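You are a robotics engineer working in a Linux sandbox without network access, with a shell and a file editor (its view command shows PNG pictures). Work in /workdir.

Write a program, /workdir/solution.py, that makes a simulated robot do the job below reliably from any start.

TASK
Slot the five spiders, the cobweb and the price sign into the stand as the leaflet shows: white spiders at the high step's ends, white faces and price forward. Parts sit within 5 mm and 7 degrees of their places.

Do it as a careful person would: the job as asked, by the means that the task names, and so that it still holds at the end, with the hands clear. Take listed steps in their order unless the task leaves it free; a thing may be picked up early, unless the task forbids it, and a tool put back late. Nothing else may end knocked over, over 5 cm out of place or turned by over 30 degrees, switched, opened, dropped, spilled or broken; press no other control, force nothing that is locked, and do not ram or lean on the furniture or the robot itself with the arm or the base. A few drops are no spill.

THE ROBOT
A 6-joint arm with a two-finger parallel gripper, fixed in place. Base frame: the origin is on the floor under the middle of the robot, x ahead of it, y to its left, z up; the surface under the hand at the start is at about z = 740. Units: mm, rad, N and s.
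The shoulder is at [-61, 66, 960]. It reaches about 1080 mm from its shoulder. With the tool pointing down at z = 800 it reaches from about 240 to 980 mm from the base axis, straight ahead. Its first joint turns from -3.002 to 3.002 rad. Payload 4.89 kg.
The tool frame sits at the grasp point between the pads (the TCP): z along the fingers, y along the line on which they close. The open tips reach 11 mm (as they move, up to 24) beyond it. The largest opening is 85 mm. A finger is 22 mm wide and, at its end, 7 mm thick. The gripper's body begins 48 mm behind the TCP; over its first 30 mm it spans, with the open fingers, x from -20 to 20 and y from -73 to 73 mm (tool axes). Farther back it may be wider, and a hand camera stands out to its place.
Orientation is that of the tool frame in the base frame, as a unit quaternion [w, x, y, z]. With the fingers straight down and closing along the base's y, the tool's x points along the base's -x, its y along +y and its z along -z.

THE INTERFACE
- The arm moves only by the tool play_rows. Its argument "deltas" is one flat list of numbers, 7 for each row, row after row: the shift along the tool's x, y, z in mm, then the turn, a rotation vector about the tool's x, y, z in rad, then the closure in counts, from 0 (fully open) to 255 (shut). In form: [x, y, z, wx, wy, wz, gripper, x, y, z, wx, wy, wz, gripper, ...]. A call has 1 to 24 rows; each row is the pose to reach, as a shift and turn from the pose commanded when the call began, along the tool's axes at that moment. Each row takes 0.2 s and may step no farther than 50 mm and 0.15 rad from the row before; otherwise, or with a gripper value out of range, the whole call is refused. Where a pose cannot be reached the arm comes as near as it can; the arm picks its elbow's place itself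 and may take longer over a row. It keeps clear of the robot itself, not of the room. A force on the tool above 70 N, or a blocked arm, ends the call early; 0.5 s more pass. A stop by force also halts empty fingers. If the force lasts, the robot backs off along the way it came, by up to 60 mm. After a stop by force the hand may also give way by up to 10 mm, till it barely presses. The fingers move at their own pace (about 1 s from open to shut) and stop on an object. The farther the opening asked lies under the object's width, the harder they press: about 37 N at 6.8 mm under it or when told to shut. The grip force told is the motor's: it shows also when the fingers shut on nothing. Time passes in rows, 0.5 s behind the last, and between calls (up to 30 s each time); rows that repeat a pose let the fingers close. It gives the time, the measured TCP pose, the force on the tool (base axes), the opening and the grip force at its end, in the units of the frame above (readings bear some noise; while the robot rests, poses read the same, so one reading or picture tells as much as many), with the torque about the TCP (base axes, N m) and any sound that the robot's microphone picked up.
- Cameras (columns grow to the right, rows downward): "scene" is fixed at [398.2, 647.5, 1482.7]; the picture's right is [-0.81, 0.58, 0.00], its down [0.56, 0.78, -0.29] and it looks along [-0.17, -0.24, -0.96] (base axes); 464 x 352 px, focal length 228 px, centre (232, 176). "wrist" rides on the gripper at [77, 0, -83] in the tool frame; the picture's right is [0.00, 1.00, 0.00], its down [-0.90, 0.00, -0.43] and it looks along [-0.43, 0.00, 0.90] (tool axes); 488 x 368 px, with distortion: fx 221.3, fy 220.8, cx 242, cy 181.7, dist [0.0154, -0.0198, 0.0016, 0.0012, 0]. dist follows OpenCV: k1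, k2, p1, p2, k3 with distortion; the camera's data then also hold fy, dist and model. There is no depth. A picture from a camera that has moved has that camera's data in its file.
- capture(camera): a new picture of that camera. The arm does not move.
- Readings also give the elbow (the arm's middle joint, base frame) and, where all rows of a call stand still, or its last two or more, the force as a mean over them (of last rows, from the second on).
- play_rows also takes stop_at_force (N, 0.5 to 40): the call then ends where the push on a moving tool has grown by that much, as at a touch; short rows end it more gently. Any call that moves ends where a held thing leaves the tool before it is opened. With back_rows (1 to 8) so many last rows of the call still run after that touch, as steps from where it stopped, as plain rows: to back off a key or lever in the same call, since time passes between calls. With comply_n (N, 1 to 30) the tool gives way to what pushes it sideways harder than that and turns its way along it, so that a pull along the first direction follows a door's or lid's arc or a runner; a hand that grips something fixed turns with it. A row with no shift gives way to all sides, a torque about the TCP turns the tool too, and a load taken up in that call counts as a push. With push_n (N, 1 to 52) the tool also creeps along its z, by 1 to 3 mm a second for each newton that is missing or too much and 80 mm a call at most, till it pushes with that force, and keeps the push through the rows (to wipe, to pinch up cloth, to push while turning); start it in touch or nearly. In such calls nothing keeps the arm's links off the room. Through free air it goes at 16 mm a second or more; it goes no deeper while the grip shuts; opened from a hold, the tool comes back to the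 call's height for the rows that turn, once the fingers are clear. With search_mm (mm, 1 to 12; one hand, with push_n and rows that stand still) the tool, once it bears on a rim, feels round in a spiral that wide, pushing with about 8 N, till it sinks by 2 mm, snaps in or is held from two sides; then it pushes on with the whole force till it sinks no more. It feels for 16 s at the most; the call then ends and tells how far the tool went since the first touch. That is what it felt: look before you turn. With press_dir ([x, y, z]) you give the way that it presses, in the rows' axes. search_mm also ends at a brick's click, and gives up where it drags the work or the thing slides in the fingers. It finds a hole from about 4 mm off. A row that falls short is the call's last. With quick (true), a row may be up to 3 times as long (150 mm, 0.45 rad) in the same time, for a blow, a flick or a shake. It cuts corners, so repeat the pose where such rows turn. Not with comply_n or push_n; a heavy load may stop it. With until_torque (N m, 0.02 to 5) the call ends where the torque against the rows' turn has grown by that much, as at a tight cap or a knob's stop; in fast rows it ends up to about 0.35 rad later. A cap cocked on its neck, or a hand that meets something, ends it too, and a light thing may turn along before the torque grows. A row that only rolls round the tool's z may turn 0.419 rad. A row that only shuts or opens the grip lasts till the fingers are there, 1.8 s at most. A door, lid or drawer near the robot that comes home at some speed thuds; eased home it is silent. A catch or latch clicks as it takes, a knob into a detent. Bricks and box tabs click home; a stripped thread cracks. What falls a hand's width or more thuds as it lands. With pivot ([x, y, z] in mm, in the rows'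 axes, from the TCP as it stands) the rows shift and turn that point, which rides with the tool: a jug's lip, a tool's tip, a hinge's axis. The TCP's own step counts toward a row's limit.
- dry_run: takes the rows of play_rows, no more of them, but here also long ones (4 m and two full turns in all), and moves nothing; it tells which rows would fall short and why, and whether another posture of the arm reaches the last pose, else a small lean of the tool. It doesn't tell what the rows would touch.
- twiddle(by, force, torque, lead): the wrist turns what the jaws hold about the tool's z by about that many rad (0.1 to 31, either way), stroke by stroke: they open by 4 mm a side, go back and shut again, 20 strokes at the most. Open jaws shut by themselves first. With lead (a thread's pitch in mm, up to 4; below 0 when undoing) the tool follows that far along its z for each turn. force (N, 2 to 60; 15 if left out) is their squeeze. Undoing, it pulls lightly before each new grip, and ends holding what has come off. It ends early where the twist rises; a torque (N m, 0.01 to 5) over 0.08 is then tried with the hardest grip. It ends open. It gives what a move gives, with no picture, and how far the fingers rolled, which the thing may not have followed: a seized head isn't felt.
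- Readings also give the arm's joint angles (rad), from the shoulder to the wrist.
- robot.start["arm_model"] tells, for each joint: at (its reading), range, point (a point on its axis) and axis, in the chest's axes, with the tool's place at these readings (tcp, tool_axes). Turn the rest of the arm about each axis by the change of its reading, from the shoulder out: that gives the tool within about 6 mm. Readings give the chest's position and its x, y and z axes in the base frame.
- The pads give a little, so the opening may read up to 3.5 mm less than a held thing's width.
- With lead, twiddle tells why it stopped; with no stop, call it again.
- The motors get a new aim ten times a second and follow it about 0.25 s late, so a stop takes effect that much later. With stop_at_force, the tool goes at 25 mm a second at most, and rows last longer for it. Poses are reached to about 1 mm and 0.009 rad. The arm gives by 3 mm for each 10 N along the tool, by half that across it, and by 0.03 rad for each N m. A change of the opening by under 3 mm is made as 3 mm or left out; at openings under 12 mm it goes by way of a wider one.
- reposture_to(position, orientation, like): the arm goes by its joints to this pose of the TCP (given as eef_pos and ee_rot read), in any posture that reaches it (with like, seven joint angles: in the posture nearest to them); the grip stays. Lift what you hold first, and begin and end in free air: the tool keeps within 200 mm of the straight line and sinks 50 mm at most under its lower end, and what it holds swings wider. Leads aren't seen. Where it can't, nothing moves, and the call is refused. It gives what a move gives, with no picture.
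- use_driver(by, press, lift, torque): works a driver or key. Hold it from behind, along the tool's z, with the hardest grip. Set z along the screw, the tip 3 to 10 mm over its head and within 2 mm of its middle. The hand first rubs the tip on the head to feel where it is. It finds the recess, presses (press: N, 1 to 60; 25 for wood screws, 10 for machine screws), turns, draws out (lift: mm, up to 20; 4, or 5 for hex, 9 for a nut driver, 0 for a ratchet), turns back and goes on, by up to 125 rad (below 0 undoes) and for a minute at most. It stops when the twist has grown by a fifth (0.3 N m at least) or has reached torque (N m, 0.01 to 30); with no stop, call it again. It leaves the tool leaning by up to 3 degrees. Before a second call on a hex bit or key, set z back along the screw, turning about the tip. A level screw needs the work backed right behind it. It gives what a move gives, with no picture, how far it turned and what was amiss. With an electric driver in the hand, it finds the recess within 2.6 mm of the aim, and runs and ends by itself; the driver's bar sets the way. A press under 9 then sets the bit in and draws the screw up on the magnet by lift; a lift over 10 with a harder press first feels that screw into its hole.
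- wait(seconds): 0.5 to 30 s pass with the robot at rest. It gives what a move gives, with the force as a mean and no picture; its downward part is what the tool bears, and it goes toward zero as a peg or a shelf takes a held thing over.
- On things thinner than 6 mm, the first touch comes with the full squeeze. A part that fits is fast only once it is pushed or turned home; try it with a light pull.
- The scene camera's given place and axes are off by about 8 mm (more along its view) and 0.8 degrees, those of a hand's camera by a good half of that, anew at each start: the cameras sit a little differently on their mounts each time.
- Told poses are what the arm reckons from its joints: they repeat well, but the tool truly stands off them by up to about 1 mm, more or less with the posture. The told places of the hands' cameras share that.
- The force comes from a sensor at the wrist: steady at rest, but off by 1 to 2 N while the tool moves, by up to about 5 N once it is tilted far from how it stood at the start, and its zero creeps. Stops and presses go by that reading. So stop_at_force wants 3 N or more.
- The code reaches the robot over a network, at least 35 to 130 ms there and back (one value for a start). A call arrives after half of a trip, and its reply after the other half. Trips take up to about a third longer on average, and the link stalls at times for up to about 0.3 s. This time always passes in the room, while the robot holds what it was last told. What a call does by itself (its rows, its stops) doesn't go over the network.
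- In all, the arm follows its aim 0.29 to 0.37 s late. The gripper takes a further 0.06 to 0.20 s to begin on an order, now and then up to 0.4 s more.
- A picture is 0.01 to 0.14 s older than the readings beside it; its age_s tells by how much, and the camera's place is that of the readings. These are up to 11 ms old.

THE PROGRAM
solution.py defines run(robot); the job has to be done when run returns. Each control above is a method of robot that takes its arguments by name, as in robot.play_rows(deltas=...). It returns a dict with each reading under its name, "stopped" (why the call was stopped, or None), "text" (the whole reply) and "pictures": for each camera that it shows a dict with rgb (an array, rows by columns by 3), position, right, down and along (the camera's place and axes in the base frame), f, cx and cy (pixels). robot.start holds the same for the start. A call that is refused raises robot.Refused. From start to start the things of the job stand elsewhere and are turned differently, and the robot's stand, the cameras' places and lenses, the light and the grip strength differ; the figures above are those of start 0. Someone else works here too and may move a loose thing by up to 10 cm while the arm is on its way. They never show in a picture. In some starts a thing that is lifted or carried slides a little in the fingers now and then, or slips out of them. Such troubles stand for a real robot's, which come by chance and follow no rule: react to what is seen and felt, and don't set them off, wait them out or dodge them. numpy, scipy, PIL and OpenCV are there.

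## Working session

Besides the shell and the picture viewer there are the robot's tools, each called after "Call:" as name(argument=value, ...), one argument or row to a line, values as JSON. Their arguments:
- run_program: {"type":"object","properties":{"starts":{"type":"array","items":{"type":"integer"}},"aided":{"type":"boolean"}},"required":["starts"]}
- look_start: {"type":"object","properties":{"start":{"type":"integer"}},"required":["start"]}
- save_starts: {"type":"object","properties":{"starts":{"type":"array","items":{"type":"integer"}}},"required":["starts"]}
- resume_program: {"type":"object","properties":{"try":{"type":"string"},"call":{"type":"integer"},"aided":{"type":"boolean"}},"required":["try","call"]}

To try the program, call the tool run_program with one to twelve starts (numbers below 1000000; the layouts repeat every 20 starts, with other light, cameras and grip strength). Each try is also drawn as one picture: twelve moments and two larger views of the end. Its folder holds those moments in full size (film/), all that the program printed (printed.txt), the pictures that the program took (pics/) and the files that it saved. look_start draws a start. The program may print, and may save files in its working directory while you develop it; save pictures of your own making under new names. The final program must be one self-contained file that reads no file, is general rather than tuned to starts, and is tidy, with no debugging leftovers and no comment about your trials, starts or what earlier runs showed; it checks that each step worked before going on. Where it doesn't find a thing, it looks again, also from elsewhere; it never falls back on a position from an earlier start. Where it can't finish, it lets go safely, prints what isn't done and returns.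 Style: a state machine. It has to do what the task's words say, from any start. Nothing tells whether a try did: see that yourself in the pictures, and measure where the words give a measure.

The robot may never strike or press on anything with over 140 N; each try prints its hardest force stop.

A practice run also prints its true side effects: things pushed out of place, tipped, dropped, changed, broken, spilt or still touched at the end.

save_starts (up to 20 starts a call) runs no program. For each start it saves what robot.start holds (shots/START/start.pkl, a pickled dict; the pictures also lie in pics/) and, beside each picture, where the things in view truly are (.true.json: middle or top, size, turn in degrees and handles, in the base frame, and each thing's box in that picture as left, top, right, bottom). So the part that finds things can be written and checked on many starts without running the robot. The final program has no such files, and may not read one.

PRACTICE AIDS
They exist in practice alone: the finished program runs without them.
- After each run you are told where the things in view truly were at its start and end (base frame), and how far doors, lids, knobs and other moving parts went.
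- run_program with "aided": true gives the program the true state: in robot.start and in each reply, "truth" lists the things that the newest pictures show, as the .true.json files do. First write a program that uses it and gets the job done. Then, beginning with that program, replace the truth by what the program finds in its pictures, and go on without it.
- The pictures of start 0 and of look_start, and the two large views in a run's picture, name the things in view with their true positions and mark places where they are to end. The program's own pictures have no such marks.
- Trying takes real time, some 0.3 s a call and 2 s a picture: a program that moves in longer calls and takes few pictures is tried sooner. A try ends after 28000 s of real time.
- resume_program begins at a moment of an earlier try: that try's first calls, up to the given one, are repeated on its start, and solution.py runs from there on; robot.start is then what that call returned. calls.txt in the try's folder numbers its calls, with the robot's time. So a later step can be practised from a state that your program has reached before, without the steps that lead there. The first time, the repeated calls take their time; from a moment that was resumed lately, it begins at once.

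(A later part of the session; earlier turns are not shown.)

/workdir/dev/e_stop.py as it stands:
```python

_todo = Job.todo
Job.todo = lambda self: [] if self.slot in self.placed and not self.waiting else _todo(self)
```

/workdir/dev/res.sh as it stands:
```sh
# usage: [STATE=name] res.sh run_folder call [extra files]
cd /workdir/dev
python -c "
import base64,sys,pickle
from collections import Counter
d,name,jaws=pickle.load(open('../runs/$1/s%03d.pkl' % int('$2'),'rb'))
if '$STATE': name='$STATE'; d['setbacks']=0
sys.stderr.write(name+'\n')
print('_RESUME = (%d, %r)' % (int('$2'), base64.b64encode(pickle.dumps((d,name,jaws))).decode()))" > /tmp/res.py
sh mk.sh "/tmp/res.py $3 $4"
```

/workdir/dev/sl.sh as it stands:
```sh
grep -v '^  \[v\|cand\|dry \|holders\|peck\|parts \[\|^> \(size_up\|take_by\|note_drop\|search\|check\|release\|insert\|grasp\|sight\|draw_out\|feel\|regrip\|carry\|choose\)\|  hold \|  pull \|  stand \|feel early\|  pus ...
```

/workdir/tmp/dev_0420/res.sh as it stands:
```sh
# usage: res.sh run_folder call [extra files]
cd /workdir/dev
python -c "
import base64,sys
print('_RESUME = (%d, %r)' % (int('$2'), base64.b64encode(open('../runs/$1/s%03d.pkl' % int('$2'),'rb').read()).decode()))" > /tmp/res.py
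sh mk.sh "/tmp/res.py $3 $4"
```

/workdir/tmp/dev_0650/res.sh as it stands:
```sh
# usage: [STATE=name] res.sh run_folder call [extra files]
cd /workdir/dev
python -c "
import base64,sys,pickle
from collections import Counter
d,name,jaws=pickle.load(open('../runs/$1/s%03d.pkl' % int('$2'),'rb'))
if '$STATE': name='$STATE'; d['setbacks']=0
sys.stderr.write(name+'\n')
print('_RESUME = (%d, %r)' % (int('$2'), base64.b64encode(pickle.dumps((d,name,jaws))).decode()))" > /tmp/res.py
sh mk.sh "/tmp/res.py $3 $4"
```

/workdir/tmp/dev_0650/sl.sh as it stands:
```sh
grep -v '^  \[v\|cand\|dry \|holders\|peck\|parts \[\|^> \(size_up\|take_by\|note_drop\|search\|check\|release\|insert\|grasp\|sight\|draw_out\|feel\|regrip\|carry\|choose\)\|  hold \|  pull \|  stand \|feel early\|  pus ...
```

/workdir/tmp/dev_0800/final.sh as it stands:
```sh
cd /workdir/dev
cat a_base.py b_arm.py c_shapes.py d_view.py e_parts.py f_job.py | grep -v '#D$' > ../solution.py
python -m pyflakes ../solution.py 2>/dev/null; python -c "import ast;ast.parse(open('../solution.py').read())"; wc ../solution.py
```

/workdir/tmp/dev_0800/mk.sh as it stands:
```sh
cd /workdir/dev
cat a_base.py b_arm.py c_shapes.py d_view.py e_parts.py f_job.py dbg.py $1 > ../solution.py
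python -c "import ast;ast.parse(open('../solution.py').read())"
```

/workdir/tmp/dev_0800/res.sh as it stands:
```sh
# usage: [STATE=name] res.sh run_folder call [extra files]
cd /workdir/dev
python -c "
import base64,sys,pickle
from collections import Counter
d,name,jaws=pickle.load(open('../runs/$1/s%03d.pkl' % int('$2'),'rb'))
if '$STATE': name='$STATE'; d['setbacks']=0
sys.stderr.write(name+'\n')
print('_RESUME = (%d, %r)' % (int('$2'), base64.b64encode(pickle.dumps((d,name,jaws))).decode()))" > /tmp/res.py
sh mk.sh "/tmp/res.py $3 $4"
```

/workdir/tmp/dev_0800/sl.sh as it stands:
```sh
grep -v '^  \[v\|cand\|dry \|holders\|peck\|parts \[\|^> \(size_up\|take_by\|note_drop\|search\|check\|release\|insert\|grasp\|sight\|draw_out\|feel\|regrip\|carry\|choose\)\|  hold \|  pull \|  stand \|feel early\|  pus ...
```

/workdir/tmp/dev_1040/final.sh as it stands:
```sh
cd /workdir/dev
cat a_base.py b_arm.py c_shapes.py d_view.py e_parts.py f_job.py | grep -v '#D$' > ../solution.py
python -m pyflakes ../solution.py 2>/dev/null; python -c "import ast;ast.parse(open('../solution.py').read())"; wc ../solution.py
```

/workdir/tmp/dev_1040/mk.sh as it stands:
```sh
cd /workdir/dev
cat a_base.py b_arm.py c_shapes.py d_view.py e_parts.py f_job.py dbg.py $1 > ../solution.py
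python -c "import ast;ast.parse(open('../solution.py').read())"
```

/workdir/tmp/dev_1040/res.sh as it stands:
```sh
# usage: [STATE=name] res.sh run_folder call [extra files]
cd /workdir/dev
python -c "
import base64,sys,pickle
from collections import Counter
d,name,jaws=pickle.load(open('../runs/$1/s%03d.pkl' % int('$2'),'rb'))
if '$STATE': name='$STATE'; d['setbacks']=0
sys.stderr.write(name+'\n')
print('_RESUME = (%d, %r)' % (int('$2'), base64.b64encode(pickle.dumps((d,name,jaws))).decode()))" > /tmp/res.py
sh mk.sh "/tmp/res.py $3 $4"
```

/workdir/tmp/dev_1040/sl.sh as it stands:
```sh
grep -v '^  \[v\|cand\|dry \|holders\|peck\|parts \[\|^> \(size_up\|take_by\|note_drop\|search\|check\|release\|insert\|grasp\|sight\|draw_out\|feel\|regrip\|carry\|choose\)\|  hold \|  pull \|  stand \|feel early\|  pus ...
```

```bash
cd /workdir; W=170 sh dev/sl.sh 065_start231 | head -40; cd dev; sed -i 's/dragged/dragged/' sl.sh; for r in 057_start217 064_start229 054_start205 047_start120 052_start1015; do grep -n "^> drag\|^> pinch" ../runs/$r/log.txt | head -0; done; STATE=push sh res.sh 057_start217 379 e_stop.py
```

```text
> pinch 0 t 871.0 call 401
 rooms [ 0. 0. 0. 0. -2. 6. -3. 0. -4. 0. 0.]
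 lays []
> push 0 t 871.0 call 403
 pushes -19 [-0.5 -0.87 0. ] 40 0
 pushes -19 [-0.71 -0.71 0. ] 40 0
 pushes -17 [-0.71 -0.71 0. ] 130 0
 pushes -17 [-0.97 -0.26 0. ] 40 7
 on it False False [-0.02 0.13 -0.72 0.1 0.06 -0. ] [-0.8 -1.1 0.7]
 dragged [-15. -4.6 0.1] [-1.4 -0.6 1.1]
 FELL 0.87 (([488.63, 424.94, 754.61]), ([ 8.34, 98.17])) [([488.0, 424.0, 755.0], 130.0, 9)]
 close 0.88 [ 0.31 -1.22 0.47 -0.56 -0.05 -0.41] tilt [ 8.98 98.74] middle [488.08 424.79 754.95]
> pinch 0 t 953.2 call 441
 rooms [ 0. 0. 0. 0. -3. 9. -3. 3. -4. 0. 0.]
 lays []
 lays []
> push 0 t 953.2 call 445
 pushes -24 [-0.5 -0.87 0. ] 130 0
 pushes -23 [-0.87 -0.5 0. ] 130 0
 pushes -22 [-0.87 -0.5 0. ] 40 0
 pushes -22 [-0.5 -0.87 0. ] 40 0
 pushes -21 [-0.5 -0.87 0. ] 80 0
 pushes -20 [-0.71 -0.71 0. ] 130 0
 pushes -19 [-0.26 -0.97 0. ] 40 7
 on it False False [-0. 0.45 -0.19 -0.05 -0.25 -0.02] [-0.9 -0.4 1.3]
 dragged [-12.2 -46.2 0.3] [-0.7 -0.1 0.4]
 FELL 0.9 (([484.62, 394.21, 751.9 ]), ([ 6.76, 96.76])) [([484.0, 394.0, 753.0], 130.0, 8)]
 close 0.87 [ 0.4 -1.63 0.28 -0.84 -0.09 -0.31] tilt [ 7.6 97.6] middle [484.2 394.22 752.29]
> pinch 0 t 1042.3 call 484
 rooms [-1. 18. -0. 21. -0. 20. -2. 21. -4. 9. 0.]
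 lays [23, 23, 23, 23]
 down [-0.16 0.46 -0.02 -0.03 0.32 -0.3 ] [-90. -60. 0.] [-1.2 -2. -2.1]
 pinched 36.0 17.1 [-0.8 -1.9 -2.1]
> lay_down 0 t 1070.9 call 503
 lays [23, 23, 23, 23]
 propped [ 0.09 -0.26 0.44 0.19 -0.03 -0.07] [-1.2 -0.9 0.8] T [-0.5 -1.6 -0.6] yaw -0.3 tilt 35 h 98.0
 FELL 0.88 (([626.32, 582.47, 782.33]), ([31.74, 58.26])) [([627.0, 582.0, 784.0], 141.0, 32)]
 close 0.87 [ 0.16 -0.65 0.1 0.35 -0.02 -0.18] tilt [32.08 57.92] middle [626.55 582.95 783.36]
 by faces 19 [180. -0. 0.]
 seated 0 0.78 [ 0.67 0.01 0.76 0.39 -0.06 -0. ] True T [ 0.4 -0.7 -0.3] yaw 0.7 tilt 90 h 165.0push
```

Call:
resume_program(
  try="057_start217",
  call=379,
  aided=true,
)

```text
start 217: the program ran to its end; ended at 1378 s after 388 calls; force stops 0; side effects: none; picture: runs/066_start217/film.png
truly, at the start (base frame, mm): stepped display stand middle [358.0, 520.0, 772.0], turned -48.0 degrees; brown display spider middle [78.0, 704.0, 803.0], turned -31.0 degrees; brown display spider middle [539.0, 240.0, 803.0], turned -47.0 degrees; brown display spider middle [627.0, 323.0, 803.0], turned -47.0 degrees; white display spider middle [108.0, 756.0, 803.0], turned -31.0 degrees; white display spider middle [583.0, 281.0, 803.0], turned -47.0 degrees; cobweb cutout middle [138.0, 805.0, 836.0], turned -31.0 degrees; price sign middle [496.0, 199.0, 782.0], turned -47.0 degrees; spider and price board middle [561.0, 261.0, 751.0], turned -47.0 degrees
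truly, at the end (base frame, mm): stepped display stand middle [358.0, 520.0, 772.0], turned -48.0 degrees; brown display spider middle [370.0, 531.0, 844.0], turned -48.0 degrees; brown display spider middle [539.0, 240.0, 803.0], turned -47.0 degrees; brown display spider middle [257.0, 570.0, 799.0], turned 132.0 degrees; white display spider middle [277.0, 633.0, 844.0], turned -48.0 degrees; white display spider middle [462.0, 427.0, 844.0], turned -48.0 degrees; cobweb cutout middle [396.0, 555.0, 877.0], turned -48.0 degrees; price sign middle [496.0, 199.0, 782.0], turned -47.0 degrees; spider and cobweb board middle [93.0, 731.0, 751.0], turned -31.0 degrees; spider leaflet middle [479.0, 788.0, 873.0], turned -32.0 degrees
lay_down: it slipped out of the fingers
stand_up: it slipped out of the fingers
lay_down: it slipped out of the fingers
stand_up: it slipped out of the fingers
All seven cut-outs are in their slots.
```

```bash
cd /workdir; W=150 sh dev/sl.sh 066_start217 | grep -v "pushes\|lays\|rooms" | head -70
```

```text
> push 4 t 695.6 call 379
 on it False True [ 0.27 0.42 -1.81 0.11 -0.03 0.13] [-0.1 0.4 0.9]
 dragged [-23.1 84.8 0.6] [ 0.1 -0.1 0. ]
 FELL 0.95 (([618.68, 415.94, 747.78]), ([10.43, 80.52])) [([618.0, 416.0, 750.0], -158.0, 10)]
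 close 0.95 [-0.02 0.81 0.18 1.05 0.05 -0.27] tilt [11.5 79.47] middle [618.73 415.8 747.9 ]
> pinch 4 t 773.6 call 417
 down [-0.27 -2.23 0.14 -0.16 0.18 -0.13] [ -90. -135. 0.] [-1.4 0.5 0. ]
 pinched 67.2 24.0 [-1.1 1. -0.8]
> lay_down 4 t 799.1 call 439
DROP brown spider lay_down 814.1 moved [-112.58 126.99 220.85]
 FELL 0.91 (([527.49, 437.46, 804.81]), ([ 0.37, 89.64])) [([527.0, 438.0, 806.0], 117.0, 180)]
 close 0.95 [-0.01 0.11 0.02 -0.11 -0. -0. ] tilt [ 0.27 89.74] middle [527.5 437.48 804.6 ]
> pinch 4 t 868.6 call 478
 down [ 0.35 -1.57 -0.04 0.13 0.18 0.13] [90. 30. 0.] [-0.4 3.2 2.9]
 pinched 66.9 23.7 [-0.9 3.5 4.5]
> stand_up 4 t 893.7 call 494
DROP brown spider stand_up 896.9 moved [-143.17 92.37 92.89]
 FELL 0.91 (([541.59, 452.17, 779.18]), ([ 53.39, 143.39])) [([541.0, 453.0, 780.0], 132.0, 127)]
 close 0.97 [ 0.06 0.33 0.21 -0.23 0.01 0.08] tilt [ 53.62 143.62] middle [541.41 451.92 778.7 ]
> pinch 4 t 952.1 call 524
 down [ 0.74 -0.1 -0.44 0.2 -0.36 0.25] [ 90. 120. 0.] [-0.2 2.6 3.2]
 pinched 67.2 24.6 [-0.1 2.5 5.4]
> lay_down 4 t 979.9 call 547
DROP brown spider lay_down 990.5 moved [-146.81 97.16 232.17]
 FELL 0.91 (([509.21, 455.84, 804.99]), ([ 0.19, 90.16])) [([509.0, 456.0, 806.0], 113.0, 180)]
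 close 0.95 [0.08 0.72 0.07 0.29 0.02 0.06] tilt [ 0.21 89.86] middle [509.31 455.77 804.53]
> pinch 4 t 1043.2 call 585
 down [-0.43 -1.29 0.09 0.32 -0.05 -0. ] [90. 60. 0.] [-0.1 1.7 2.1]
 pinched 66.9 24.3 [0.1 1.1 2.4]
> lay_down 4 t 1073.0 call 609
 propped [ 0.06 0.8 -0.19 -0.22 -0.13 0.16] [-1.2 -0.1 -0.3] T [-0.8 -1.5 -0.8] yaw 180.0 tilt 178 h 9.0
 FELL 0.98 (([245.27, 415.15, 739.92]), ([ 0.22, 89.79])) [([245.0, 415.0, 741.0], -108.0, 180)]
 close 0.98 [ 0.04 -0.38 0.02 -0.01 0.04 -0.01] tilt [ 0.21 89.8 ] middle [245.27 415.22 740.3 ]
> pinch 4 t 1160.4 call 655
 down [ 0.24 -1.09 0.67 -0.31 -0.12 0.22] [90. 45. 0.] [-1.1 0. -1.1]
 pinched 66.9 24.2 [-0.8 0. 0. ]
> stand_up 4 t 1180.2 call 668
DROP brown spider stand_up 1196.7 moved [-374.47 242.4 50.81]
 FELL 0.97 (([280.53, 582.48, 799.15]), ([54.42, 35.59])) [([280.0, 583.0, 800.0], 132.0, 126)]
 close 0.97 [ 0.06 0.14 -0.33 -0.04 0.02 0.02] tilt [54.38 35.63] middle [280.56 582.38 798.79]
 by faces 40 [179.39 -1.05 35.61]
 TOP FAILED [-0.21 -0.54 -0.12 0.31 -0.14 0.3 ] [-0.5 0.7 0.7]
 close 0.97 [-0.1 -0.08 0.3 0.04 -0.01 -0.02] tilt [54.42 35.58] middle [280.54 582.52 799.09]
 by faces 40 [179.37 -1.09 35.57]
 TOP FAILED [ 0.04 0.06 -0.12 0.05 0.1 -0.34] [-0.4 0.6 0.6]
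> pinch 4 t 1323.9 call 732
 down [ 0.7 0.63 1.06 0.35 -0.01 -0.11] [90. 45. 0.] [-1. 0.3 0.3]
 pinched 66.9 23.6 [-1.3 -0.7 1. ]
> stand_up 4 t 1342.3 call 745
 in hand True 0.76 [ 0.75 0. 0.07 0. 0.22 -0. ] T [-0.8 0.1 0.5] yaw -180.0 tilt 90 h 99.0 66.9
 stood [ 0.61 0.1 -10.14 0.23 -0.14 -0.22] [-0.1 1.7 2.5]
 seated 4 0.91 [ 1.4 -0. -1.75 -0.2 -0.15 -0. ] True T [-0.6 -0.2 0.3] yaw 180.0 tilt 90 h 99.0
> finish 4 t 1376.7 call 766
END [(0, 'T [-1.4 -2.9 -0.2] yaw -0.0 tilt 92 h 165.0'), (1, 'T [-1. 1.7 0.3] yaw -0.0 tilt 88 h 98.0'), (2, 'T [-1.4 0.9 0.3] yaw -0.0 tilt 88 h 98.0
```

```bash
cd /workdir/dev; STATE=push sh res.sh 054_start206 495 e_stop.py
```

```text
push
```

Call:
resume_program(
  try="054_start206",
  call=495,
  aided=true,
)

```text
start 206: the program ran to its end; ended at 1103 s after 154 calls; force stops 0; side effects: none; picture: runs/067_start206/film.png
truly, at the start (base frame, mm): stepped display stand middle [510.0, 456.0, 772.0], turned -48.0 degrees; brown display spider middle [227.0, 631.0, 803.0], turned -32.0 degrees; brown display spider middle [663.0, 117.0, 803.0], turned -44.0 degrees; brown display spider middle [747.0, 203.0, 803.0], turned -44.0 degrees; white display spider middle [259.0, 681.0, 803.0], turned -32.0 degrees; white display spider middle [705.0, 160.0, 803.0], turned -44.0 degrees; cobweb cutout middle [290.0, 730.0, 836.0], turned -32.0 degrees; price sign middle [621.0, 74.0, 782.0], turned -44.0 degrees; spider and price board middle [684.0, 138.0, 751.0], turned -44.0 degrees
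truly, at the end (base frame, mm): stepped display stand middle [510.0, 456.0, 772.0], turned -48.0 degrees; brown display spider middle [408.0, 506.0, 799.0], turned -48.0 degrees; brown display spider middle [548.0, 349.0, 799.0], turned -49.0 degrees; brown display spider middle [520.0, 465.0, 844.0], turned -48.0 degrees; white display spider middle [429.0, 568.0, 844.0], turned -48.0 degrees; white display spider middle [612.0, 362.0, 844.0], turned -49.0 degrees; cobweb cutout middle [550.0, 491.0, 877.0], turned -48.0 degrees; price sign middle [478.0, 428.0, 778.0], turned -49.0 degrees; spider and cobweb board middle [244.0, 658.0, 751.0], turned -33.0 degrees; spider and price board middle [685.0, 140.0, 751.0], turned -45.0 degrees; spider leaflet middle [745.0, 660.0, 873.0], turned -32.0 degrees
All seven cut-outs are in their slots.
```

```bash
cd /workdir/dev; sh final.sh; python lint.py; wc -l ../solution.py; sh mk.sh
```

```text
 1803 11289 89333 ../solution.py
UNDEFINED set()
1804 lines
1803 ../solution.py
```

Call:
run_program(
  starts=[1071,1072,1073,1074,1075,1076,1077,1078,1079,1080,1081,1082],
)

```text
start 1071: the program ran to its end; ended at 609 s after 364 calls; force stops 0; side effects: none; picture: runs/068_start1071/film.png
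truly, at the start (base frame, mm): stepped display stand middle [561.0, 499.0, 772.0], turned -39.0 degrees; brown display spider middle [212.0, 619.0, 803.0], turned -28.0 degrees; brown display spider middle [742.0, 184.0, 803.0], turned -39.0 degrees; brown display spider middle [818.0, 278.0, 803.0], turned -39.0 degrees; white display spider middle [240.0, 672.0, 803.0], turned -28.0 degrees; white display spider middle [780.0, 231.0, 803.0], turned -39.0 degrees; cobweb cutout middle [267.0, 723.0, 836.0], turned -28.0 degrees; price sign middle [705.0, 138.0, 782.0], turned -39.0 degrees; spider and price board middle [761.0, 208.0, 751.0], turned -39.0 degrees
truly, at the end (base frame, mm): stepped display stand middle [561.0, 499.0, 772.0], turned -39.0 degrees; brown display spider middle [569.0, 510.0, 844.0], turned -39.0 degrees; brown display spider middle [453.0, 532.0, 799.0], turned -39.0 degrees; brown display spider middle [616.0, 401.0, 799.0], turned -39.0 degrees; white display spider middle [462.0, 596.0, 844.0], turned -39.0 degrees; white display spider middle [677.0, 424.0, 844.0], turned -39.0 degrees; cobweb cutout middle [594.0, 541.0, 877.0], turned -39.0 degrees; price sign middle [534.0, 466.0, 778.0], turned -39.0 degrees; spider and price board middle [764.0, 211.0, 751.0], turned -39.0 degrees; spider leaflet middle [774.0, 677.0, 873.0], turned -63.0 degrees; spider and cobweb board middle [227.0, 647.0, 751.0], turned -29.0 degrees
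All seven cut-outs are in their slots.

start 1072: the program ran to its end; ended at 618 s after 356 calls; force stops 0; side effects: none; picture: runs/068_start1072/film.png
truly, at the start (base frame, mm): stepped display stand middle [387.0, 426.0, 772.0], turned -172.0 degrees; brown display spider middle [151.0, 647.0, 803.0], turned -57.0 degrees; brown display spider middle [553.0, 150.0, 803.0], turned -74.0 degrees; brown display spider middle [668.0, 183.0, 803.0], turned -74.0 degrees; white display spider middle [201.0, 680.0, 803.0], turned -57.0 degrees; white display spider middle [611.0, 166.0, 803.0], turned -74.0 degrees; cobweb cutout middle [249.0, 711.0, 836.0], turned -57.0 degrees; price sign middle [495.0, 133.0, 782.0], turned -74.0 degrees; spider and price board middle [582.0, 158.0, 751.0], turned -74.0 degrees; folded orange t-shirt middle [823.0, -3.0, 771.0], turned -44.0 degrees; folded orange t-shirt middle [828.0, 7.0, 750.0], turned -46.0 degrees; orange t-shirt middle [855.0, 345.0, 772.0], its own corners (two of the hem, then the upper outer ends) [[802.0, 285.0, 741.0], [847.0, 343.0, 741.0], [959.0, 310.0, 741.0], [762.0, 360.0, 741.0]], the middle of its top edge [930.0, 388.0, 745.0], 21% lying open
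truly, at the end (base frame, mm): stepped display stand middle [387.0, 426.0, 772.0], turned -172.0 degrees; brown display spider middle [485.0, 482.0, 799.0], turned -172.0 degrees; brown display spider middle [389.0, 412.0, 844.0], turned -172.0 degrees; brown display spider middle [277.0, 453.0, 799.0], turned -172.0 degrees; white display spider middle [252.0, 393.0, 844.0], turned -172.0 degrees; white display spider middle [526.0, 431.0, 844.0], turned -172.0 degrees; cobweb cutout middle [394.0, 375.0, 877.0], turned -172.0 degrees; price sign middle [381.0, 467.0, 778.0], turned -172.0 degrees; spider leaflet middle [603.0, 719.0, 873.0], turned -38.0 degrees; spider and cobweb board middle [177.0, 664.0, 751.0], turned -57.0 degrees
carry: it slipped out of the fingers
All seven cut-outs are in their slots.

start 1073: the program ran to its end; ended at 568 s after 325 calls; force stops 0; side effects: none; picture: runs/068_start1073/film.png
truly, at the start (base frame, mm): stepped display stand middle [324.0, 506.0, 772.0], turned -40.0 degrees; brown display spider middle [60.0, 690.0, 803.0], turned -36.0 degrees; brown display spider middle [558.0, 220.0, 803.0], turned -52.0 degrees; brown display spider middle [653.0, 293.0, 803.0], turned -52.0 degrees; white display spider middle [96.0, 739.0, 803.0], turned -36.0 degrees; white display spider middle [605.0, 256.0, 803.0], turned -52.0 degrees; cobweb cutout middle [130.0, 785.0, 836.0], turned -36.0 degrees; price sign middle [510.0, 183.0, 782.0], turned -52.0 degrees; spider and price board middle [581.0, 238.0, 751.0], turned -52.0 degrees
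truly, at the end (base frame, mm): stepped display stand middle [324.0, 506.0, 772.0], turned -40.0 degrees; brown display spider middle [334.0, 518.0, 844.0], turned -40.0 degrees; brown display spider middle [217.0, 542.0, 799.0], turned -40.0 degrees; brown display spider middle [377.0, 406.0, 799.0], turned -40.0 degrees; white display spider middle [228.0, 606.0, 844.0], turned -40.0 degrees; white display spider middle [438.0, 427.0, 844.0], turned -41.0 degrees; cobweb cutout middle [359.0, 547.0, 877.0], turned -40.0 degrees; price sign middle [297.0, 474.0, 778.0], turned -40.0 degrees; spider and cobweb board middle [78.0, 715.0, 751.0], turned -36.0 degrees; spider leaflet middle [561.0, 702.0, 873.0], turned -36.0 degrees; spider and price board middle [584.0, 240.0, 751.0], turned -52.0 degrees
All seven cut-outs are in their slots.

start 1074: the program ran to its end; ended at 716 s after 431 calls; force stops 0; side effects: none; picture: runs/068_start1074/film.png
truly, at the start (base frame, mm): stepped display stand middle [378.0, 347.0, 772.0], turned 53.0 degrees; brown display spider middle [107.0, 618.0, 803.0], turned -55.0 degrees; brown display spider middle [518.0, 168.0, 803.0], turned -70.0 degrees; brown display spider middle [631.0, 208.0, 803.0], turned -70.0 degrees; white display spider middle [156.0, 653.0, 803.0], turned -55.0 degrees; white display spider middle [574.0, 188.0, 803.0], turned -70.0 degrees; cobweb cutout middle [203.0, 686.0, 836.0], turned -55.0 degrees; spider and cobweb board middle [132.0, 636.0, 751.0], turned -55.0 degrees; dust cap middle [18.0, 810.0, 760.0], turned -45.0 degrees; spacer ring middle [-32.0, 859.0, 764.0], turned -45.0 degrees; focus lens middle [64.0, 856.0, 763.0], turned -45.0 degrees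; lens parts board middle [39.0, 880.0, 751.0], turned -45.0 degrees; seal ring middle [14.0, 905.0, 763.0], turned -45.0 degrees; air nozzle middle [110.0, 902.0, 775.0], turned -45.0 degrees; lens tube middle [60.0, 951.0, 775.0], turned -45.0 degrees
truly, at the end (base frame, mm): stepped display stand middle [378.0, 347.0, 772.0], turned 53.0 degrees; brown display spider middle [474.0, 406.0, 799.0], turned 54.0 degrees; brown display spider middle [367.0, 355.0, 844.0], turned 54.0 degrees; brown display spider middle [349.0, 237.0, 799.0], turned 54.0 degrees; white display spider middle [449.0, 466.0, 844.0], turned 53.0 degrees; white display spider middle [284.0, 244.0, 844.0], turned 53.0 degrees; cobweb cutout middle [334.0, 379.0, 877.0], turned 54.0 degrees; price sign middle [412.0, 321.0, 778.0], turned 54.0 degrees; spider and price board middle [544.0, 177.0, 751.0], turned -70.0 degrees; orange t-shirt middle [784.0, 345.0, 772.0], its own corners (two of the hem, then the upper outer ends) [[731.0, 285.0, 741.0], [776.0, 343.0, 741.0], [888.0, 310.0, 741.0], [691.0, 360.0, 741.0]], the middle of its top edge [859.0, 388.0, 745.0], 21% lying open; spider leaflet middle [581.0, 683.0, 873.0], turned -41.0 degrees
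carry: it slipped out of the fingers
All seven cut-outs are in their slots.

start 1075: the program ran to its end; ended at 695 s after 421 calls; force stops 0; side effects: none; picture: runs/068_start1075/film.png
truly, at the start (base frame, mm): stepped display stand middle [385.0, 470.0, 772.0], turned 12.0 degrees; brown display spider middle [161.0, 645.0, 803.0], turned -46.0 degrees; brown display spider middle [635.0, 225.0, 803.0], turned -43.0 degrees; brown display spider middle [717.0, 313.0, 803.0], turned -43.0 degrees; white display spider middle [204.0, 687.0, 803.0], turned -46.0 degrees; white display spider middle [676.0, 269.0, 803.0], turned -43.0 degrees; cobweb cutout middle [245.0, 727.0, 836.0], turned -46.0 degrees; price sign middle [594.0, 182.0, 782.0], turned -43.0 degrees; spider and cobweb board middle [182.0, 666.0, 751.0], turned -46.0 degrees
truly, at the end (base frame, mm): stepped display stand middle [385.0, 470.0, 772.0], turned 12.0 degrees; brown display spider middle [496.0, 450.0, 799.0], turned 12.0 degrees; brown display spider middle [382.0, 484.0, 844.0], turned 12.0 degrees; brown display spider middle [291.0, 408.0, 799.0], turned 12.0 degrees; white display spider middle [248.0, 456.0, 844.0], turned 12.0 degrees; white display spider middle [518.0, 512.0, 844.0], turned 11.0 degrees; cobweb cutout middle [374.0, 523.0, 877.0], turned 12.0 degrees; price sign middle [394.0, 429.0, 778.0], turned 11.0 degrees; spider and price board middle [654.0, 246.0, 751.0], turned -43.0 degrees; spider and cobweb board middle [183.0, 667.0, 751.0], turned -46.0 degrees
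carry: it slipped out of the fingers
All seven cut-outs are in their slots.

start 1076: the program ran to its end; ended at 689 s after 396 calls; force stops 0; side effects: none; picture: runs/068_start1076/film.png
truly, at the start (base frame, mm): stepped display stand middle [313.0, 383.0, 772.0], turned -36.0 degrees; brown display spider middle [52.0, 608.0, 803.0], turned -48.0 degrees; brown display spider middle [513.0, 141.0, 803.0], turned -48.0 degrees; brown display spider middle [602.0, 220.0, 803.0], turned -48.0 degrees; white display spider middle [97.0, 648.0, 803.0], turned -48.0 degrees; white display spider middle [557.0, 180.0, 803.0], turned -48.0 degrees; cobweb cutout middle [140.0, 687.0, 836.0], turned -48.0 degrees; price sign middle [468.0, 101.0, 782.0], turned -48.0 degrees; spider leaflet middle [486.0, 591.0, 873.0], turned -53.0 degrees; spider and price board middle [535.0, 160.0, 751.0], turned -48.0 degrees
truly, at the end (base frame, mm): stepped display stand middle [313.0, 383.0, 772.0], turned -36.0 degrees; brown display spider middle [204.0, 412.0, 799.0], turned -37.0 degrees; brown display spider middle [322.0, 396.0, 844.0], turned -36.0 degrees; brown display spider middle [372.0, 288.0, 799.0], turned -37.0 degrees; white display spider middle [210.0, 477.0, 844.0], turned -36.0 degrees; white display spider middle [432.0, 313.0, 844.0], turned -37.0 degrees; cobweb cutout middle [345.0, 427.0, 877.0], turned -37.0 degrees; price sign middle [287.0, 350.0, 778.0], turned -36.0 degrees; spider and price board middle [536.0, 162.0, 751.0], turned -48.0 degrees; spider leaflet middle [486.0, 591.0, 873.0], turned -53.0 degrees; spider and cobweb board middle [75.0, 629.0, 751.0], turned -49.0 degrees
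All seven cut-outs are in their slots.

start 1077: the program ran to its end; ended at 573 s after 330 calls; force stops 0; side effects: none; picture: runs/068_start1077/film.png
truly, at the start (base frame, mm): stepped display stand middle [358.0, 520.0, 772.0], turned -48.0 degrees; brown display spider middle [78.0, 704.0, 803.0], turned -31.0 degrees; brown display spider middle [539.0, 240.0, 803.0], turned -47.0 degrees; brown display spider middle [627.0, 323.0, 803.0], turned -47.0 degrees; white display spider middle [108.0, 756.0, 803.0], turned -31.0 degrees; white display spider middle [583.0, 281.0, 803.0], turned -47.0 degrees; cobweb cutout middle [138.0, 805.0, 836.0], turned -31.0 degrees; price sign middle [496.0, 199.0, 782.0], turned -47.0 degrees; spider and cobweb board middle [93.0, 730.0, 751.0], turned -31.0 degrees; dust cap middle [18.0, 880.0, 760.0], turned -45.0 degrees; spacer ring middle [-32.0, 930.0, 764.0], turned -45.0 degrees; focus lens middle [64.0, 926.0, 763.0], turned -45.0 degrees
truly, at the end (base frame, mm): stepped display stand middle [358.0, 520.0, 772.0], turned -48.0 degrees; brown display spider middle [369.0, 530.0, 844.0], turned -48.0 degrees; brown display spider middle [398.0, 414.0, 799.0], turned -48.0 degrees; brown display spider middle [257.0, 569.0, 799.0], turned -48.0 degrees; white display spider middle [276.0, 632.0, 844.0], turned -48.0 degrees; white display spider middle [461.0, 427.0, 844.0], turned -48.0 degrees; cobweb cutout middle [398.0, 556.0, 877.0], turned -48.0 degrees; price sign middle [327.0, 492.0, 778.0], turned -48.0 degrees; spider and cobweb board middle [93.0, 731.0, 751.0], turned -31.0 degrees; spider and price board middle [561.0, 261.0, 751.0], turned -47.0 degrees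; spider leaflet middle [479.0, 788.0, 873.0], turned -32.0 degrees
All seven cut-outs are in their slots.

start 1078: the program ran to its end; ended at 587 s after 327 calls; force stops 0; side effects: none; picture: runs/068_start1078/film.png
truly, at the start (base frame, mm): stepped display stand middle [380.0, 492.0, 772.0], turned 68.0 degrees; brown display spider middle [128.0, 691.0, 803.0], turned -71.0 degrees; brown display spider middle [558.0, 253.0, 803.0], turned -53.0 degrees; brown display spider middle [654.0, 325.0, 803.0], turned -53.0 degrees; white display spider middle [185.0, 710.0, 803.0], turned -71.0 degrees; white display spider middle [606.0, 289.0, 803.0], turned -53.0 degrees; cobweb cutout middle [240.0, 729.0, 836.0], turned -71.0 degrees; price sign middle [510.0, 217.0, 782.0], turned -53.0 degrees; spider and price board middle [582.0, 271.0, 751.0], turned -53.0 degrees
truly, at the end (base frame, mm): stepped display stand middle [380.0, 492.0, 772.0], turned 68.0 degrees; brown display spider middle [367.0, 497.0, 844.0], turned 68.0 degrees; brown display spider middle [379.0, 379.0, 799.0], turned 68.0 degrees; brown display spider middle [459.0, 573.0, 799.0], turned 68.0 degrees; white display spider middle [315.0, 370.0, 844.0], turned 68.0 degrees; white display spider middle [420.0, 625.0, 844.0], turned 68.0 degrees; cobweb cutout middle [333.0, 511.0, 877.0], turned 68.0 degrees; price sign middle [419.0, 476.0, 778.0], turned 68.0 degrees; spider and price board middle [582.0, 271.0, 751.0], turned -53.0 degrees; spider leaflet middle [645.0, 725.0, 873.0], turned -43.0 degrees; orange t-shirt middle [855.0, 415.0, 772.0], its own corners (two of the hem, then the upper outer ends) [[802.0, 356.0, 741.0], [847.0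, 413.0, 741.0], [959.0, 381.0, 741.0], [762.0, 431.0, 741.0]], the middle of its top edge [930.0, 459.0, 745.0], 21% lying open
All seven cut-outs are in their slots.

start 1079: the program ran to its end; ended at 604 s after 388 calls; force stops 0; side effects: none; picture: runs/068_start1079/film.png
truly, at the start (base frame, mm): stepped display stand middle [351.0, 427.0, 772.0], turned -7.0 degrees; brown display spider middle [118.0, 643.0, 803.0], turned -51.0 degrees; brown display spider middle [574.0, 174.0, 803.0], turned -47.0 degrees; brown display spider middle [662.0, 256.0, 803.0], turned -47.0 degrees; white display spider middle [164.0, 681.0, 803.0], turned -51.0 degrees; white display spider middle [618.0, 215.0, 803.0], turned -47.0 degrees; cobweb cutout middle [209.0, 717.0, 836.0], turned -51.0 degrees; price sign middle [530.0, 133.0, 782.0], turned -47.0 degrees; spider and cobweb board middle [141.0, 662.0, 751.0], turned -51.0 degrees
truly, at the end (base frame, mm): stepped display stand middle [351.0, 427.0, 772.0], turned -7.0 degrees; brown display spider middle [241.0, 399.0, 799.0], turned -7.0 degrees; brown display spider middle [352.0, 441.0, 844.0], turned -7.0 degrees; brown display spider middle [450.0, 372.0, 799.0], turned -7.0 degrees; white display spider middle [216.0, 458.0, 844.0], turned -7.0 degrees; white display spider middle [489.0, 423.0, 844.0], turned -7.0 degrees; cobweb cutout middle [357.0, 478.0, 877.0], turned -7.0 degrees; price sign middle [346.0, 385.0, 778.0], turned -7.0 degrees; spider and price board middle [594.0, 193.0, 751.0], turned -47.0 degrees
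All seven cut-outs are in their slots.

start 1080: the program ran to its end; ended at 808 s after 471 calls; force stops 0; side effects: none; picture: runs/068_start1080/film.png
truly, at the start (base frame, mm): stepped display stand middle [332.0, 474.0, 772.0], turned 124.0 degrees; brown display spider middle [18.0, 661.0, 803.0], turned -40.0 degrees; brown display spider middle [517.0, 192.0, 803.0], turned -54.0 degrees; brown display spider middle [614.0, 262.0, 803.0], turned -54.0 degrees; white display spider middle [56.0, 707.0, 803.0], turned -40.0 degrees; white display spider middle [565.0, 227.0, 803.0], turned -54.0 degrees; cobweb cutout middle [93.0, 751.0, 836.0], turned -40.0 degrees; price sign middle [468.0, 157.0, 782.0], turned -54.0 degrees; spider and cobweb board middle [37.0, 684.0, 751.0], turned -40.0 degrees; spider leaflet middle [526.0, 704.0, 873.0], turned -66.0 degrees; dust cap middle [-18.0, 845.0, 760.0], turned -45.0 degrees; focus lens middle [28.0, 891.0, 763.0], turned -45.0 degrees; air nozzle middle [74.0, 937.0, 775.0], turned -45.0 degrees
truly, at the end (base frame, mm): stepped display stand middle [332.0, 474.0, 772.0], turned 124.0 degrees; brown display spider middle [320.0, 466.0, 844.0], turned 124.0 degrees; brown display spider middle [426.0, 410.0, 799.0], turned 124.0 degrees; brown display spider middle [309.0, 585.0, 799.0], turned 124.0 degrees; white display spider middle [398.0, 352.0, 844.0], turned 124.0 degrees; white display spider middle [244.0, 582.0, 844.0], turned 124.0 degrees; cobweb cutout middle [287.0, 445.0, 877.0], turned 124.0 degrees; price sign middle [368.0, 498.0, 778.0], turned 124.0 degrees; spider leaflet middle [526.0, 704.0, 873.0], turned -66.0 degrees; orange t-shirt middle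 [749.0, 380.0, 772.0], its own corners (two of the hem, then the upper outer ends) [[696.0, 321.0, 741.0], [741.0, 378.0, 741.0], [853.0, 345.0, 741.0], [656.0, 396.0, 741.0]], the middle of its top edge [824.0, 423.0, 745.0], 21% lying open
carry: it slipped out of the fingers
stand_up: it slipped out of the fingers
All seven cut-outs are in their slots.

start 1081: the program ran to its end; ended at 566 s after 328 calls; force stops 0; side effects: none; picture: runs/068_start1081/film.png
truly, at the start (base frame, mm): stepped display stand middle [389.0, 326.0, 772.0], turned 128.0 degrees; brown display spider middle [120.0, 530.0, 803.0], turned -44.0 degrees; brown display spider middle [599.0, 53.0, 803.0], turned -60.0 degrees; brown display spider middle [702.0, 114.0, 803.0], turned -60.0 degrees; white display spider middle [161.0, 573.0, 803.0], turned -44.0 degrees; white display spider middle [651.0, 84.0, 803.0], turned -60.0 degrees; cobweb cutout middle [202.0, 614.0, 836.0], turned -44.0 degrees; price sign middle [547.0, 23.0, 782.0], turned -60.0 degrees; spider and price board middle [625.0, 69.0, 751.0], turned -60.0 degrees; spider leaflet middle [588.0, 496.0, 873.0], turned -52.0 degrees
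truly, at the end (base frame, mm): stepped display stand middle [389.0, 326.0, 772.0], turned 128.0 degrees; brown display spider middle [378.0, 317.0, 844.0], turned 128.0 degrees; brown display spider middle [487.0, 269.0, 799.0], turned 128.0 degrees; brown display spider middle [357.0, 434.0, 799.0], turned 128.0 degrees; white display spider middle [293.0, 425.0, 844.0], turned 128.0 degrees; white display spider middle [464.0, 209.0, 844.0], turned 128.0 degrees; cobweb cutout middle [347.0, 292.0, 877.0], turned 128.0 degrees; price sign middle [423.0, 351.0, 778.0], turned 128.0 degrees; spider leaflet middle [588.0, 496.0, 873.0], turned -52.0 degrees; spider and price board middle [622.0, 67.0, 751.0], turned -59.0 degrees; orange t-shirt middle [819.0, 239.0, 772.0], its own corners (two of the hem, then the upper outer ends) [[767.0, 179.0, 741.0], [812.0, 236.0, 741.0], [924.0, 204.0, 741.0], [726.0, 254.0, 741.0]], the middle of its top edge [894.0, 282.0, 745.0], 21% lying open; spider and cobweb board middle [139.0, 550.0, 751.0], turned -44.0 degrees
All seven cut-outs are in their slots.

start 1082: the program ran to its end; ended at 1635 s after 878 calls; force stops 3, the hardest at 76 N; side effects: none; picture: runs/068_start1082/film.png
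truly, at the start (base frame, mm): stepped display stand middle [395.0, 618.0, 772.0], turned -34.0 degrees; brown display spider middle [116.0, 786.0, 803.0], turned -42.0 degrees; brown display spider middle [605.0, 314.0, 803.0], turned -45.0 degrees; brown display spider middle [690.0, 399.0, 803.0], turned -45.0 degrees; white display spider middle [156.0, 831.0, 803.0], turned -42.0 degrees; white display spider middle [647.0, 357.0, 803.0], turned -45.0 degrees; cobweb cutout middle [194.0, 874.0, 836.0], turned -42.0 degrees; price sign middle [563.0, 272.0, 782.0], turned -45.0 degrees; spider and price board middle [626.0, 336.0, 751.0], turned -45.0 degrees; folded orange t-shirt middle [788.0, 173.0, 771.0], turned -44.0 degrees; folded orange t-shirt middle [792.0, 183.0, 750.0], turned -46.0 degrees
truly, at the end (base frame, mm): stepped display stand middle [395.0, 618.0, 772.0], turned -34.0 degrees; brown display spider middle [403.0, 630.0, 844.0], turned -34.0 degrees; brown display spider middle [458.0, 524.0, 799.0], turned -34.0 degrees; brown display spider middle [285.0, 642.0, 799.0], turned -34.0 degrees; white display spider middle [289.0, 707.0, 844.0], turned -34.0 degrees; white display spider middle [517.0, 552.0, 844.0], turned -34.0 degrees; cobweb cutout middle [425.0, 662.0, 877.0], turned -34.0 degrees; price sign middle [404.0, 514.0, 756.0], turned -145.0 degrees; spider and price board middle [625.0, 334.0, 751.0], turned -45.0 degrees; spider leaflet middle [578.0, 843.0, 873.0], turned -31.0 degrees; orange t-shirt middle [819.0, 521.0, 772.0], its own corners (two of the hem, then the upper outer ends) [[767.0, 462.0, 741.0], [812.0, 519.0, 741.0], [924.0, 487.0, 741.0], [726.0, 537.0, 741.0]], the middle of its top edge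 [894.0, 565.0, 745.0], 21% lying open
carry: it slipped out of the fingers
carry: it slipped out of the fingers
carry: it slipped out of the fingers
push: too many tries to get at the fallen cut-out
push: stopped in row 15: the force on the tool passed its limit at 76 N (the readings are from after the stop); the commanded pose is now the measured one
push: stopped in row 15: the force on the tool passed its limit at 76 N (the readings are from after the stop); the commanded pose is now the measured one
push: stopped in row 15: the force on the tool passed its limit at 76 N (the readings are from after the stop); the commanded pose is now the measured one
Not done: no price sign is in slot 7.
```

```bash
cd /workdir; W=170 sh dev/sl.sh 068_start1082 | sed -n '/DROP price/,$p' | awk '!/pushes/ {if (p) print p; p=""; print} /pushes/ {p=$0}' | head -90; grep -n "^> push\|\[v" runs/068_start1082/log.txt | sed -n '/push/,$p' | awk '{printf "%s ", $2 $NF}' | head -c 1500
```

```text
DROP price sign carry 556.7 moved [-45.8 61.79 150.9 ]
 FELL 0.98 (([399.27, 333.09, 741.24]), ([ 0.97, 90.45])) []
 close 0.98 [-0. 0.46 0.51 -0.06 0. -0.77] tilt [ 0.52 90.51] middle [399.21 333.59 740.75]
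> pinch 6 t 609.2 call 351
 rooms [16. 0. 20. 0. 23. 12. 27. 27. 30. 30. 14. 23. 16.]
 down [-0.2 -0.65 -0.25 0.27 -0. 0.02] [90. 45. 0.] [-0.7 0.1 0. ]
 pinched 58.1 23.7 [-0.8 0.6 0.5]
> stand_up 6 t 630.6 call 365
 in hand True 0.9 [-2.06 0. -1.49 0. 1.58 -0. ] 58.1
 stood [-2.12 1.13 -9.84 1.23 0.29 -0.07] [-0.3 1. 3.9]
 by faces 40 [180. -0. 0.]
DROP price sign carry 700.7 moved [-207.95 283.6 171.4 ]
 FELL 0.94 (([404.06, 514.8 , 755.17]), ([22.71, 96.42])) []
 close 0.94 [-0.36 -1.32 0.05 -1.22 -0.16 -0.21] tilt [22.89 97.49] middle [404.25 514.78 755.99]
> pinch 6 t 753.3 call 430
 rooms [-0. -5. 0. -9. 0. 0. 0. 0. 0. 0. 0. 0. 0.]
> push 6 t 753.3 call 430
 pushes -78 [-0.5 -0.87 0. ] 80 15
 on it True True [ 1.63 -0.36 3.92 -0.16 0.02 -0.08] [-0.4 0. 1.8]
 dragged [-40.2 -69.3 -8.8] [ 4.2 6.7 11.8]
 FELL 0.94 (([403.98, 514.58, 755.93]), ([22.1 , 97.97])) []
 close 0.94 [-0.24 0.36 0.06 0.41 0.13 0.85] tilt [22.75 97.63] middle [404.19 514.68 755.84]
> pinch 6 t 838.3 call 470
 rooms [-0. -5. 0. -9. 0. 0. 0. 0. 0. 0. 0. 0. 0.]
> push 6 t 838.3 call 470
 pushes -78 [-0.5 -0.87 0. ] 80 15
 on it True True [-1.34 0.32 3.76 0.17 -0.03 -0.18] [-0.6 0.7 1.7]
 dragged [-41. -70.4 -9.3] [2.6 5.8 9.7]
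 FELL 0.94 (([403.92, 514.53, 755.42]), ([21.82, 98.03])) []
 close 0.94 [-0.23 0.09 0.15 0.53 0.16 0.91] tilt [22.48 97.59] middle [404.08 514.43 755.61]
> pinch 6 t 934.3 call 512
 rooms [-0. -5. 0. -9. 0. 0. 0. 0. 0. 0. 0. 0. 0.]
> push 6 t 934.3 call 512
 pushes -78 [-0.5 -0.87 0. ] 80 15
 on it True True [1.45 0.18 3.68 0.06 0.23 0.3 ] [-0.9 0.1 1.8]
 dragged [-39.9 -69.5 -9. ] [ 3.3 6.7 11.5]
 FELL 0.94 (([403.72, 514.21, 755.44]), ([22.64, 99.13])) []
 close 0.94 [-0.14 0.72 0.06 1.59 0.02 0.36] tilt [22.37 97.65] middle [403.84 514.22 755.54]
> pinch 6 t 1019.5 call 552
 rooms [-0. -5. 0. -9. 0. 0. 0. 0. 0. 0. 0. 0. 0.]
> push 6 t 1019.5 call 552
 pushes -67 [-0.97 -0.26 0. ] 80 2
 on it False True [-1.82 -2.13 -9.6 0.24 0.03 0.01] [-1.6 0.6 1. ]
 dragged [-84.3 -22.8 1.9] [-0.6 1.4 0.8]
 FELL 0.94 (([403.74, 514.34, 755.1 ]), ([21.96, 96.16])) []
 close 0.94 [-0.12 -0.93 0.18 -1.03 -0.13 0.01] tilt [22.28 97.08] middle [403.89 514.18 755.53]
> pinch 6 t 1098.5 call 591
 rooms [-0. -4. 0. -8. 0. 0. 0. 0. 0. 0. 0. 0. 0.]
> push 6 t 1098.5 call 591
TROUBLE push too many tries to get at the fallen cut-out
> back_off 6 t 1098.5 call 591
> survey 6 t 1101.3 call 593
 chose price sign [408.99 492.45] [ 0. -59. 19.] [ 0. 0. 47.] [180. -0. 0.] roll [-2.57 -1.67 -1.67]
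> doubt 6 t 1184.0 call 642
 close 0.61 [ 3.01 8.93 -13.75 -1.21 -10.88 -8.29] tilt [89.59 10.94] middle [405.11 501.87 767.87]
 FELL 0.95 (([403.95, 513.87, 755.07]), ([20.75, 97.59])) []
 close 0.94 [-0.19 -0.09 -0.38 0.09 -0.31 1.52] tilt [22.14 97.4 ] middle [403.96 514.32 755.36]
> pinch 6 t 1264.6 call 682
 rooms [-0. -4. 0. -9. 0. 0. 0. 0. 0. 0. 0. 0. 0.]
> push 6 t 1264.6 call 682
 pushes -68 [-0.97 -0.26 0. ] 80 2
 !! clock: 1279.5 | eef_pos: [450.5, 518.9, 847.7] | ee_rot: [0.211, -0.483, 0.849, -0.034] | wrist_force: [-3.1, 0.2, 5.9] | torque: [-0.14, -0.11, -0.05] | finger_gap: 
TROUBLE push stopped in row 15: the force on the tool passed its limit at 76 N (the readings are from after the stop); the commanded pose is now the measured one
> back_off 6 t 1279.5 call 687
> survey 6 t 1281.2 call 689
 chose price sign [408.86 491.46] [ 0. -59. 19.] [ 0. 0. 47.] [-0. -0. 0.] roll [0.52 1.47 1.47]
> doubt 6 t 1356.8 call 737
 close 0.61 [ 3.8 8.7 -14.08 -2.62 -10.47 -10.38] tilt [88.35 10.78] middle [405.49 501.44 767.55]
 FELL 0.95 (([403.95, 513.83, 755.46]), ([20.66, 96.7 ])) []
 close 0.94 [-0.04 -0.18 -0.19 -0.54 -0.05 1.34] tilt [22.11 97.19] middle [403.9 514.04 755.42]
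> pinch 6 t 1433.2 call 776
 rooms [ 0. -4. 0. -8. 0. 0. 0. 0. 0. 0. 0. 0. 0.]
> push 6 t 1433.2 call 776
 pushes -69 [-0.97 -0.26 0. ] 80 2
 !! clock: 1448.2 | eef_pos: [451.1, 518.0, 848.1] | ee_rot: [0.211, -0.484, 0.849, -0.035] | wrist_force: [-2.9, 0.3, 5.0] | torque: [-0.2, -0.18, -0.11] | finger_gap: 0
TROUBLE push stopped in row 15: the force on the tool passed its limit at 76 N (the readings are from after the stop); the commanded pose is now the measured one
> back_off 6 t 1448.2 call 781
> survey 6 t 1450.0 call 783
 chose price sign [408.85 492.39] [ 0. -59. 19.] [ 0. 0. 47.] [180. -0. 0.] roll [-2.61 -1.67 -1.67]
> doubt 6 t 1529.8 call 832
 close 0.61 [ 3.46 9.14 -12.44 -0.17 -10.95 -10.03] tilt [90.79 10.94] middle [405.06 501.52 769.17]
 FELL 0.95 (([403.98, 513.83, 755.27]), ([20.64, 97.59])) []
 close 0.94 [-0. 0.3 -0.37 0.19 -0.3 1.56] tilt [22.02 97.31] middle [403.91 514.26 755.18]
> pinch 6 t 1615.3 call 872
 rooms [-0. -4. 0. -9. 0. 0. 0. 0. 0. 0. 0. 0. 0.]
> push 6 t 1615.3 call 872
 pushes -68 [-0.97 -0.26 0. ] 80 2
 !! clock: 1631.3 | eef_pos: [450.3, 518.8, 847.8] | ee_rot: [0.211, -0.487, 0.847, -0.034] | wrist_force: [-2.8, 0.2, 5.7] | torque: [-0.27, -0.13, -0.09] | finger_gap: 
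TROUBLE push stopped in row 15: the force on the tool passed its limit at 76 N (the readings are from after the stop); the commanded pose is now the measured one
> give_up 6 t 1631.3 call 877
push430 [v056][v056] [v057][v057] [v058][v058] [v059][v059] [v060][v060] [v061][v061] [v062][v062] [v063][v063] push470 [v064][v064] [v065][v065] [v066][v066] [v067][v067] [v068][v068] [v069][v069] [v070][v070] [v071][v071] push512 [v072][v072] [v073][v073] [v074][v074] [v075][v075] [v076][v076] [v077][v077] [v078][v078] [v079][v079] push552 [v080][v080] [v081][v081] [v082][v082] [v083][v083] [v084][v084] [v085][v085] [v086][v086] [v087][v087] push591 [v088][v088] [v089][v089] [v090][v090] [v091][v091] [v092][v092] [v093][v093] [v094][v094] [v095][v095] [v096][v096] [v097][v097] [v098][v098] [v099][v099] [v100][v100] [v101][v101] [v102][v102] [v103][v103] [v104][v104] [v105][v105] [v106][v106] [v107][v107] push682 [v108][v108] [v109][v109] [v110][v110] [v111][v111] [v112][v112] [v113][v113] [v114][v114] [v115][v115] [v116][v116] [v117][v117] [v118][v118] [v119][v119] [v120][v120] [v121][v121] [v122][v122] [v123][v123] [v124][v124] [v125][v125] [v126][v126] [v127][v127] push776 [v128][v128] [v129][v129] [v130][v130] [v131][v131] [v132][v132] [v133][v133] [v134][v134] [v135][v135] [v136][v136] [v137][v137] [v138][v138] [v139][v139] [v140][v140] [v141][v141] [v142][v142] [v143][v143] [v144][v144] [v145][v145] [v146][v146] [v147][v147] push872 
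```

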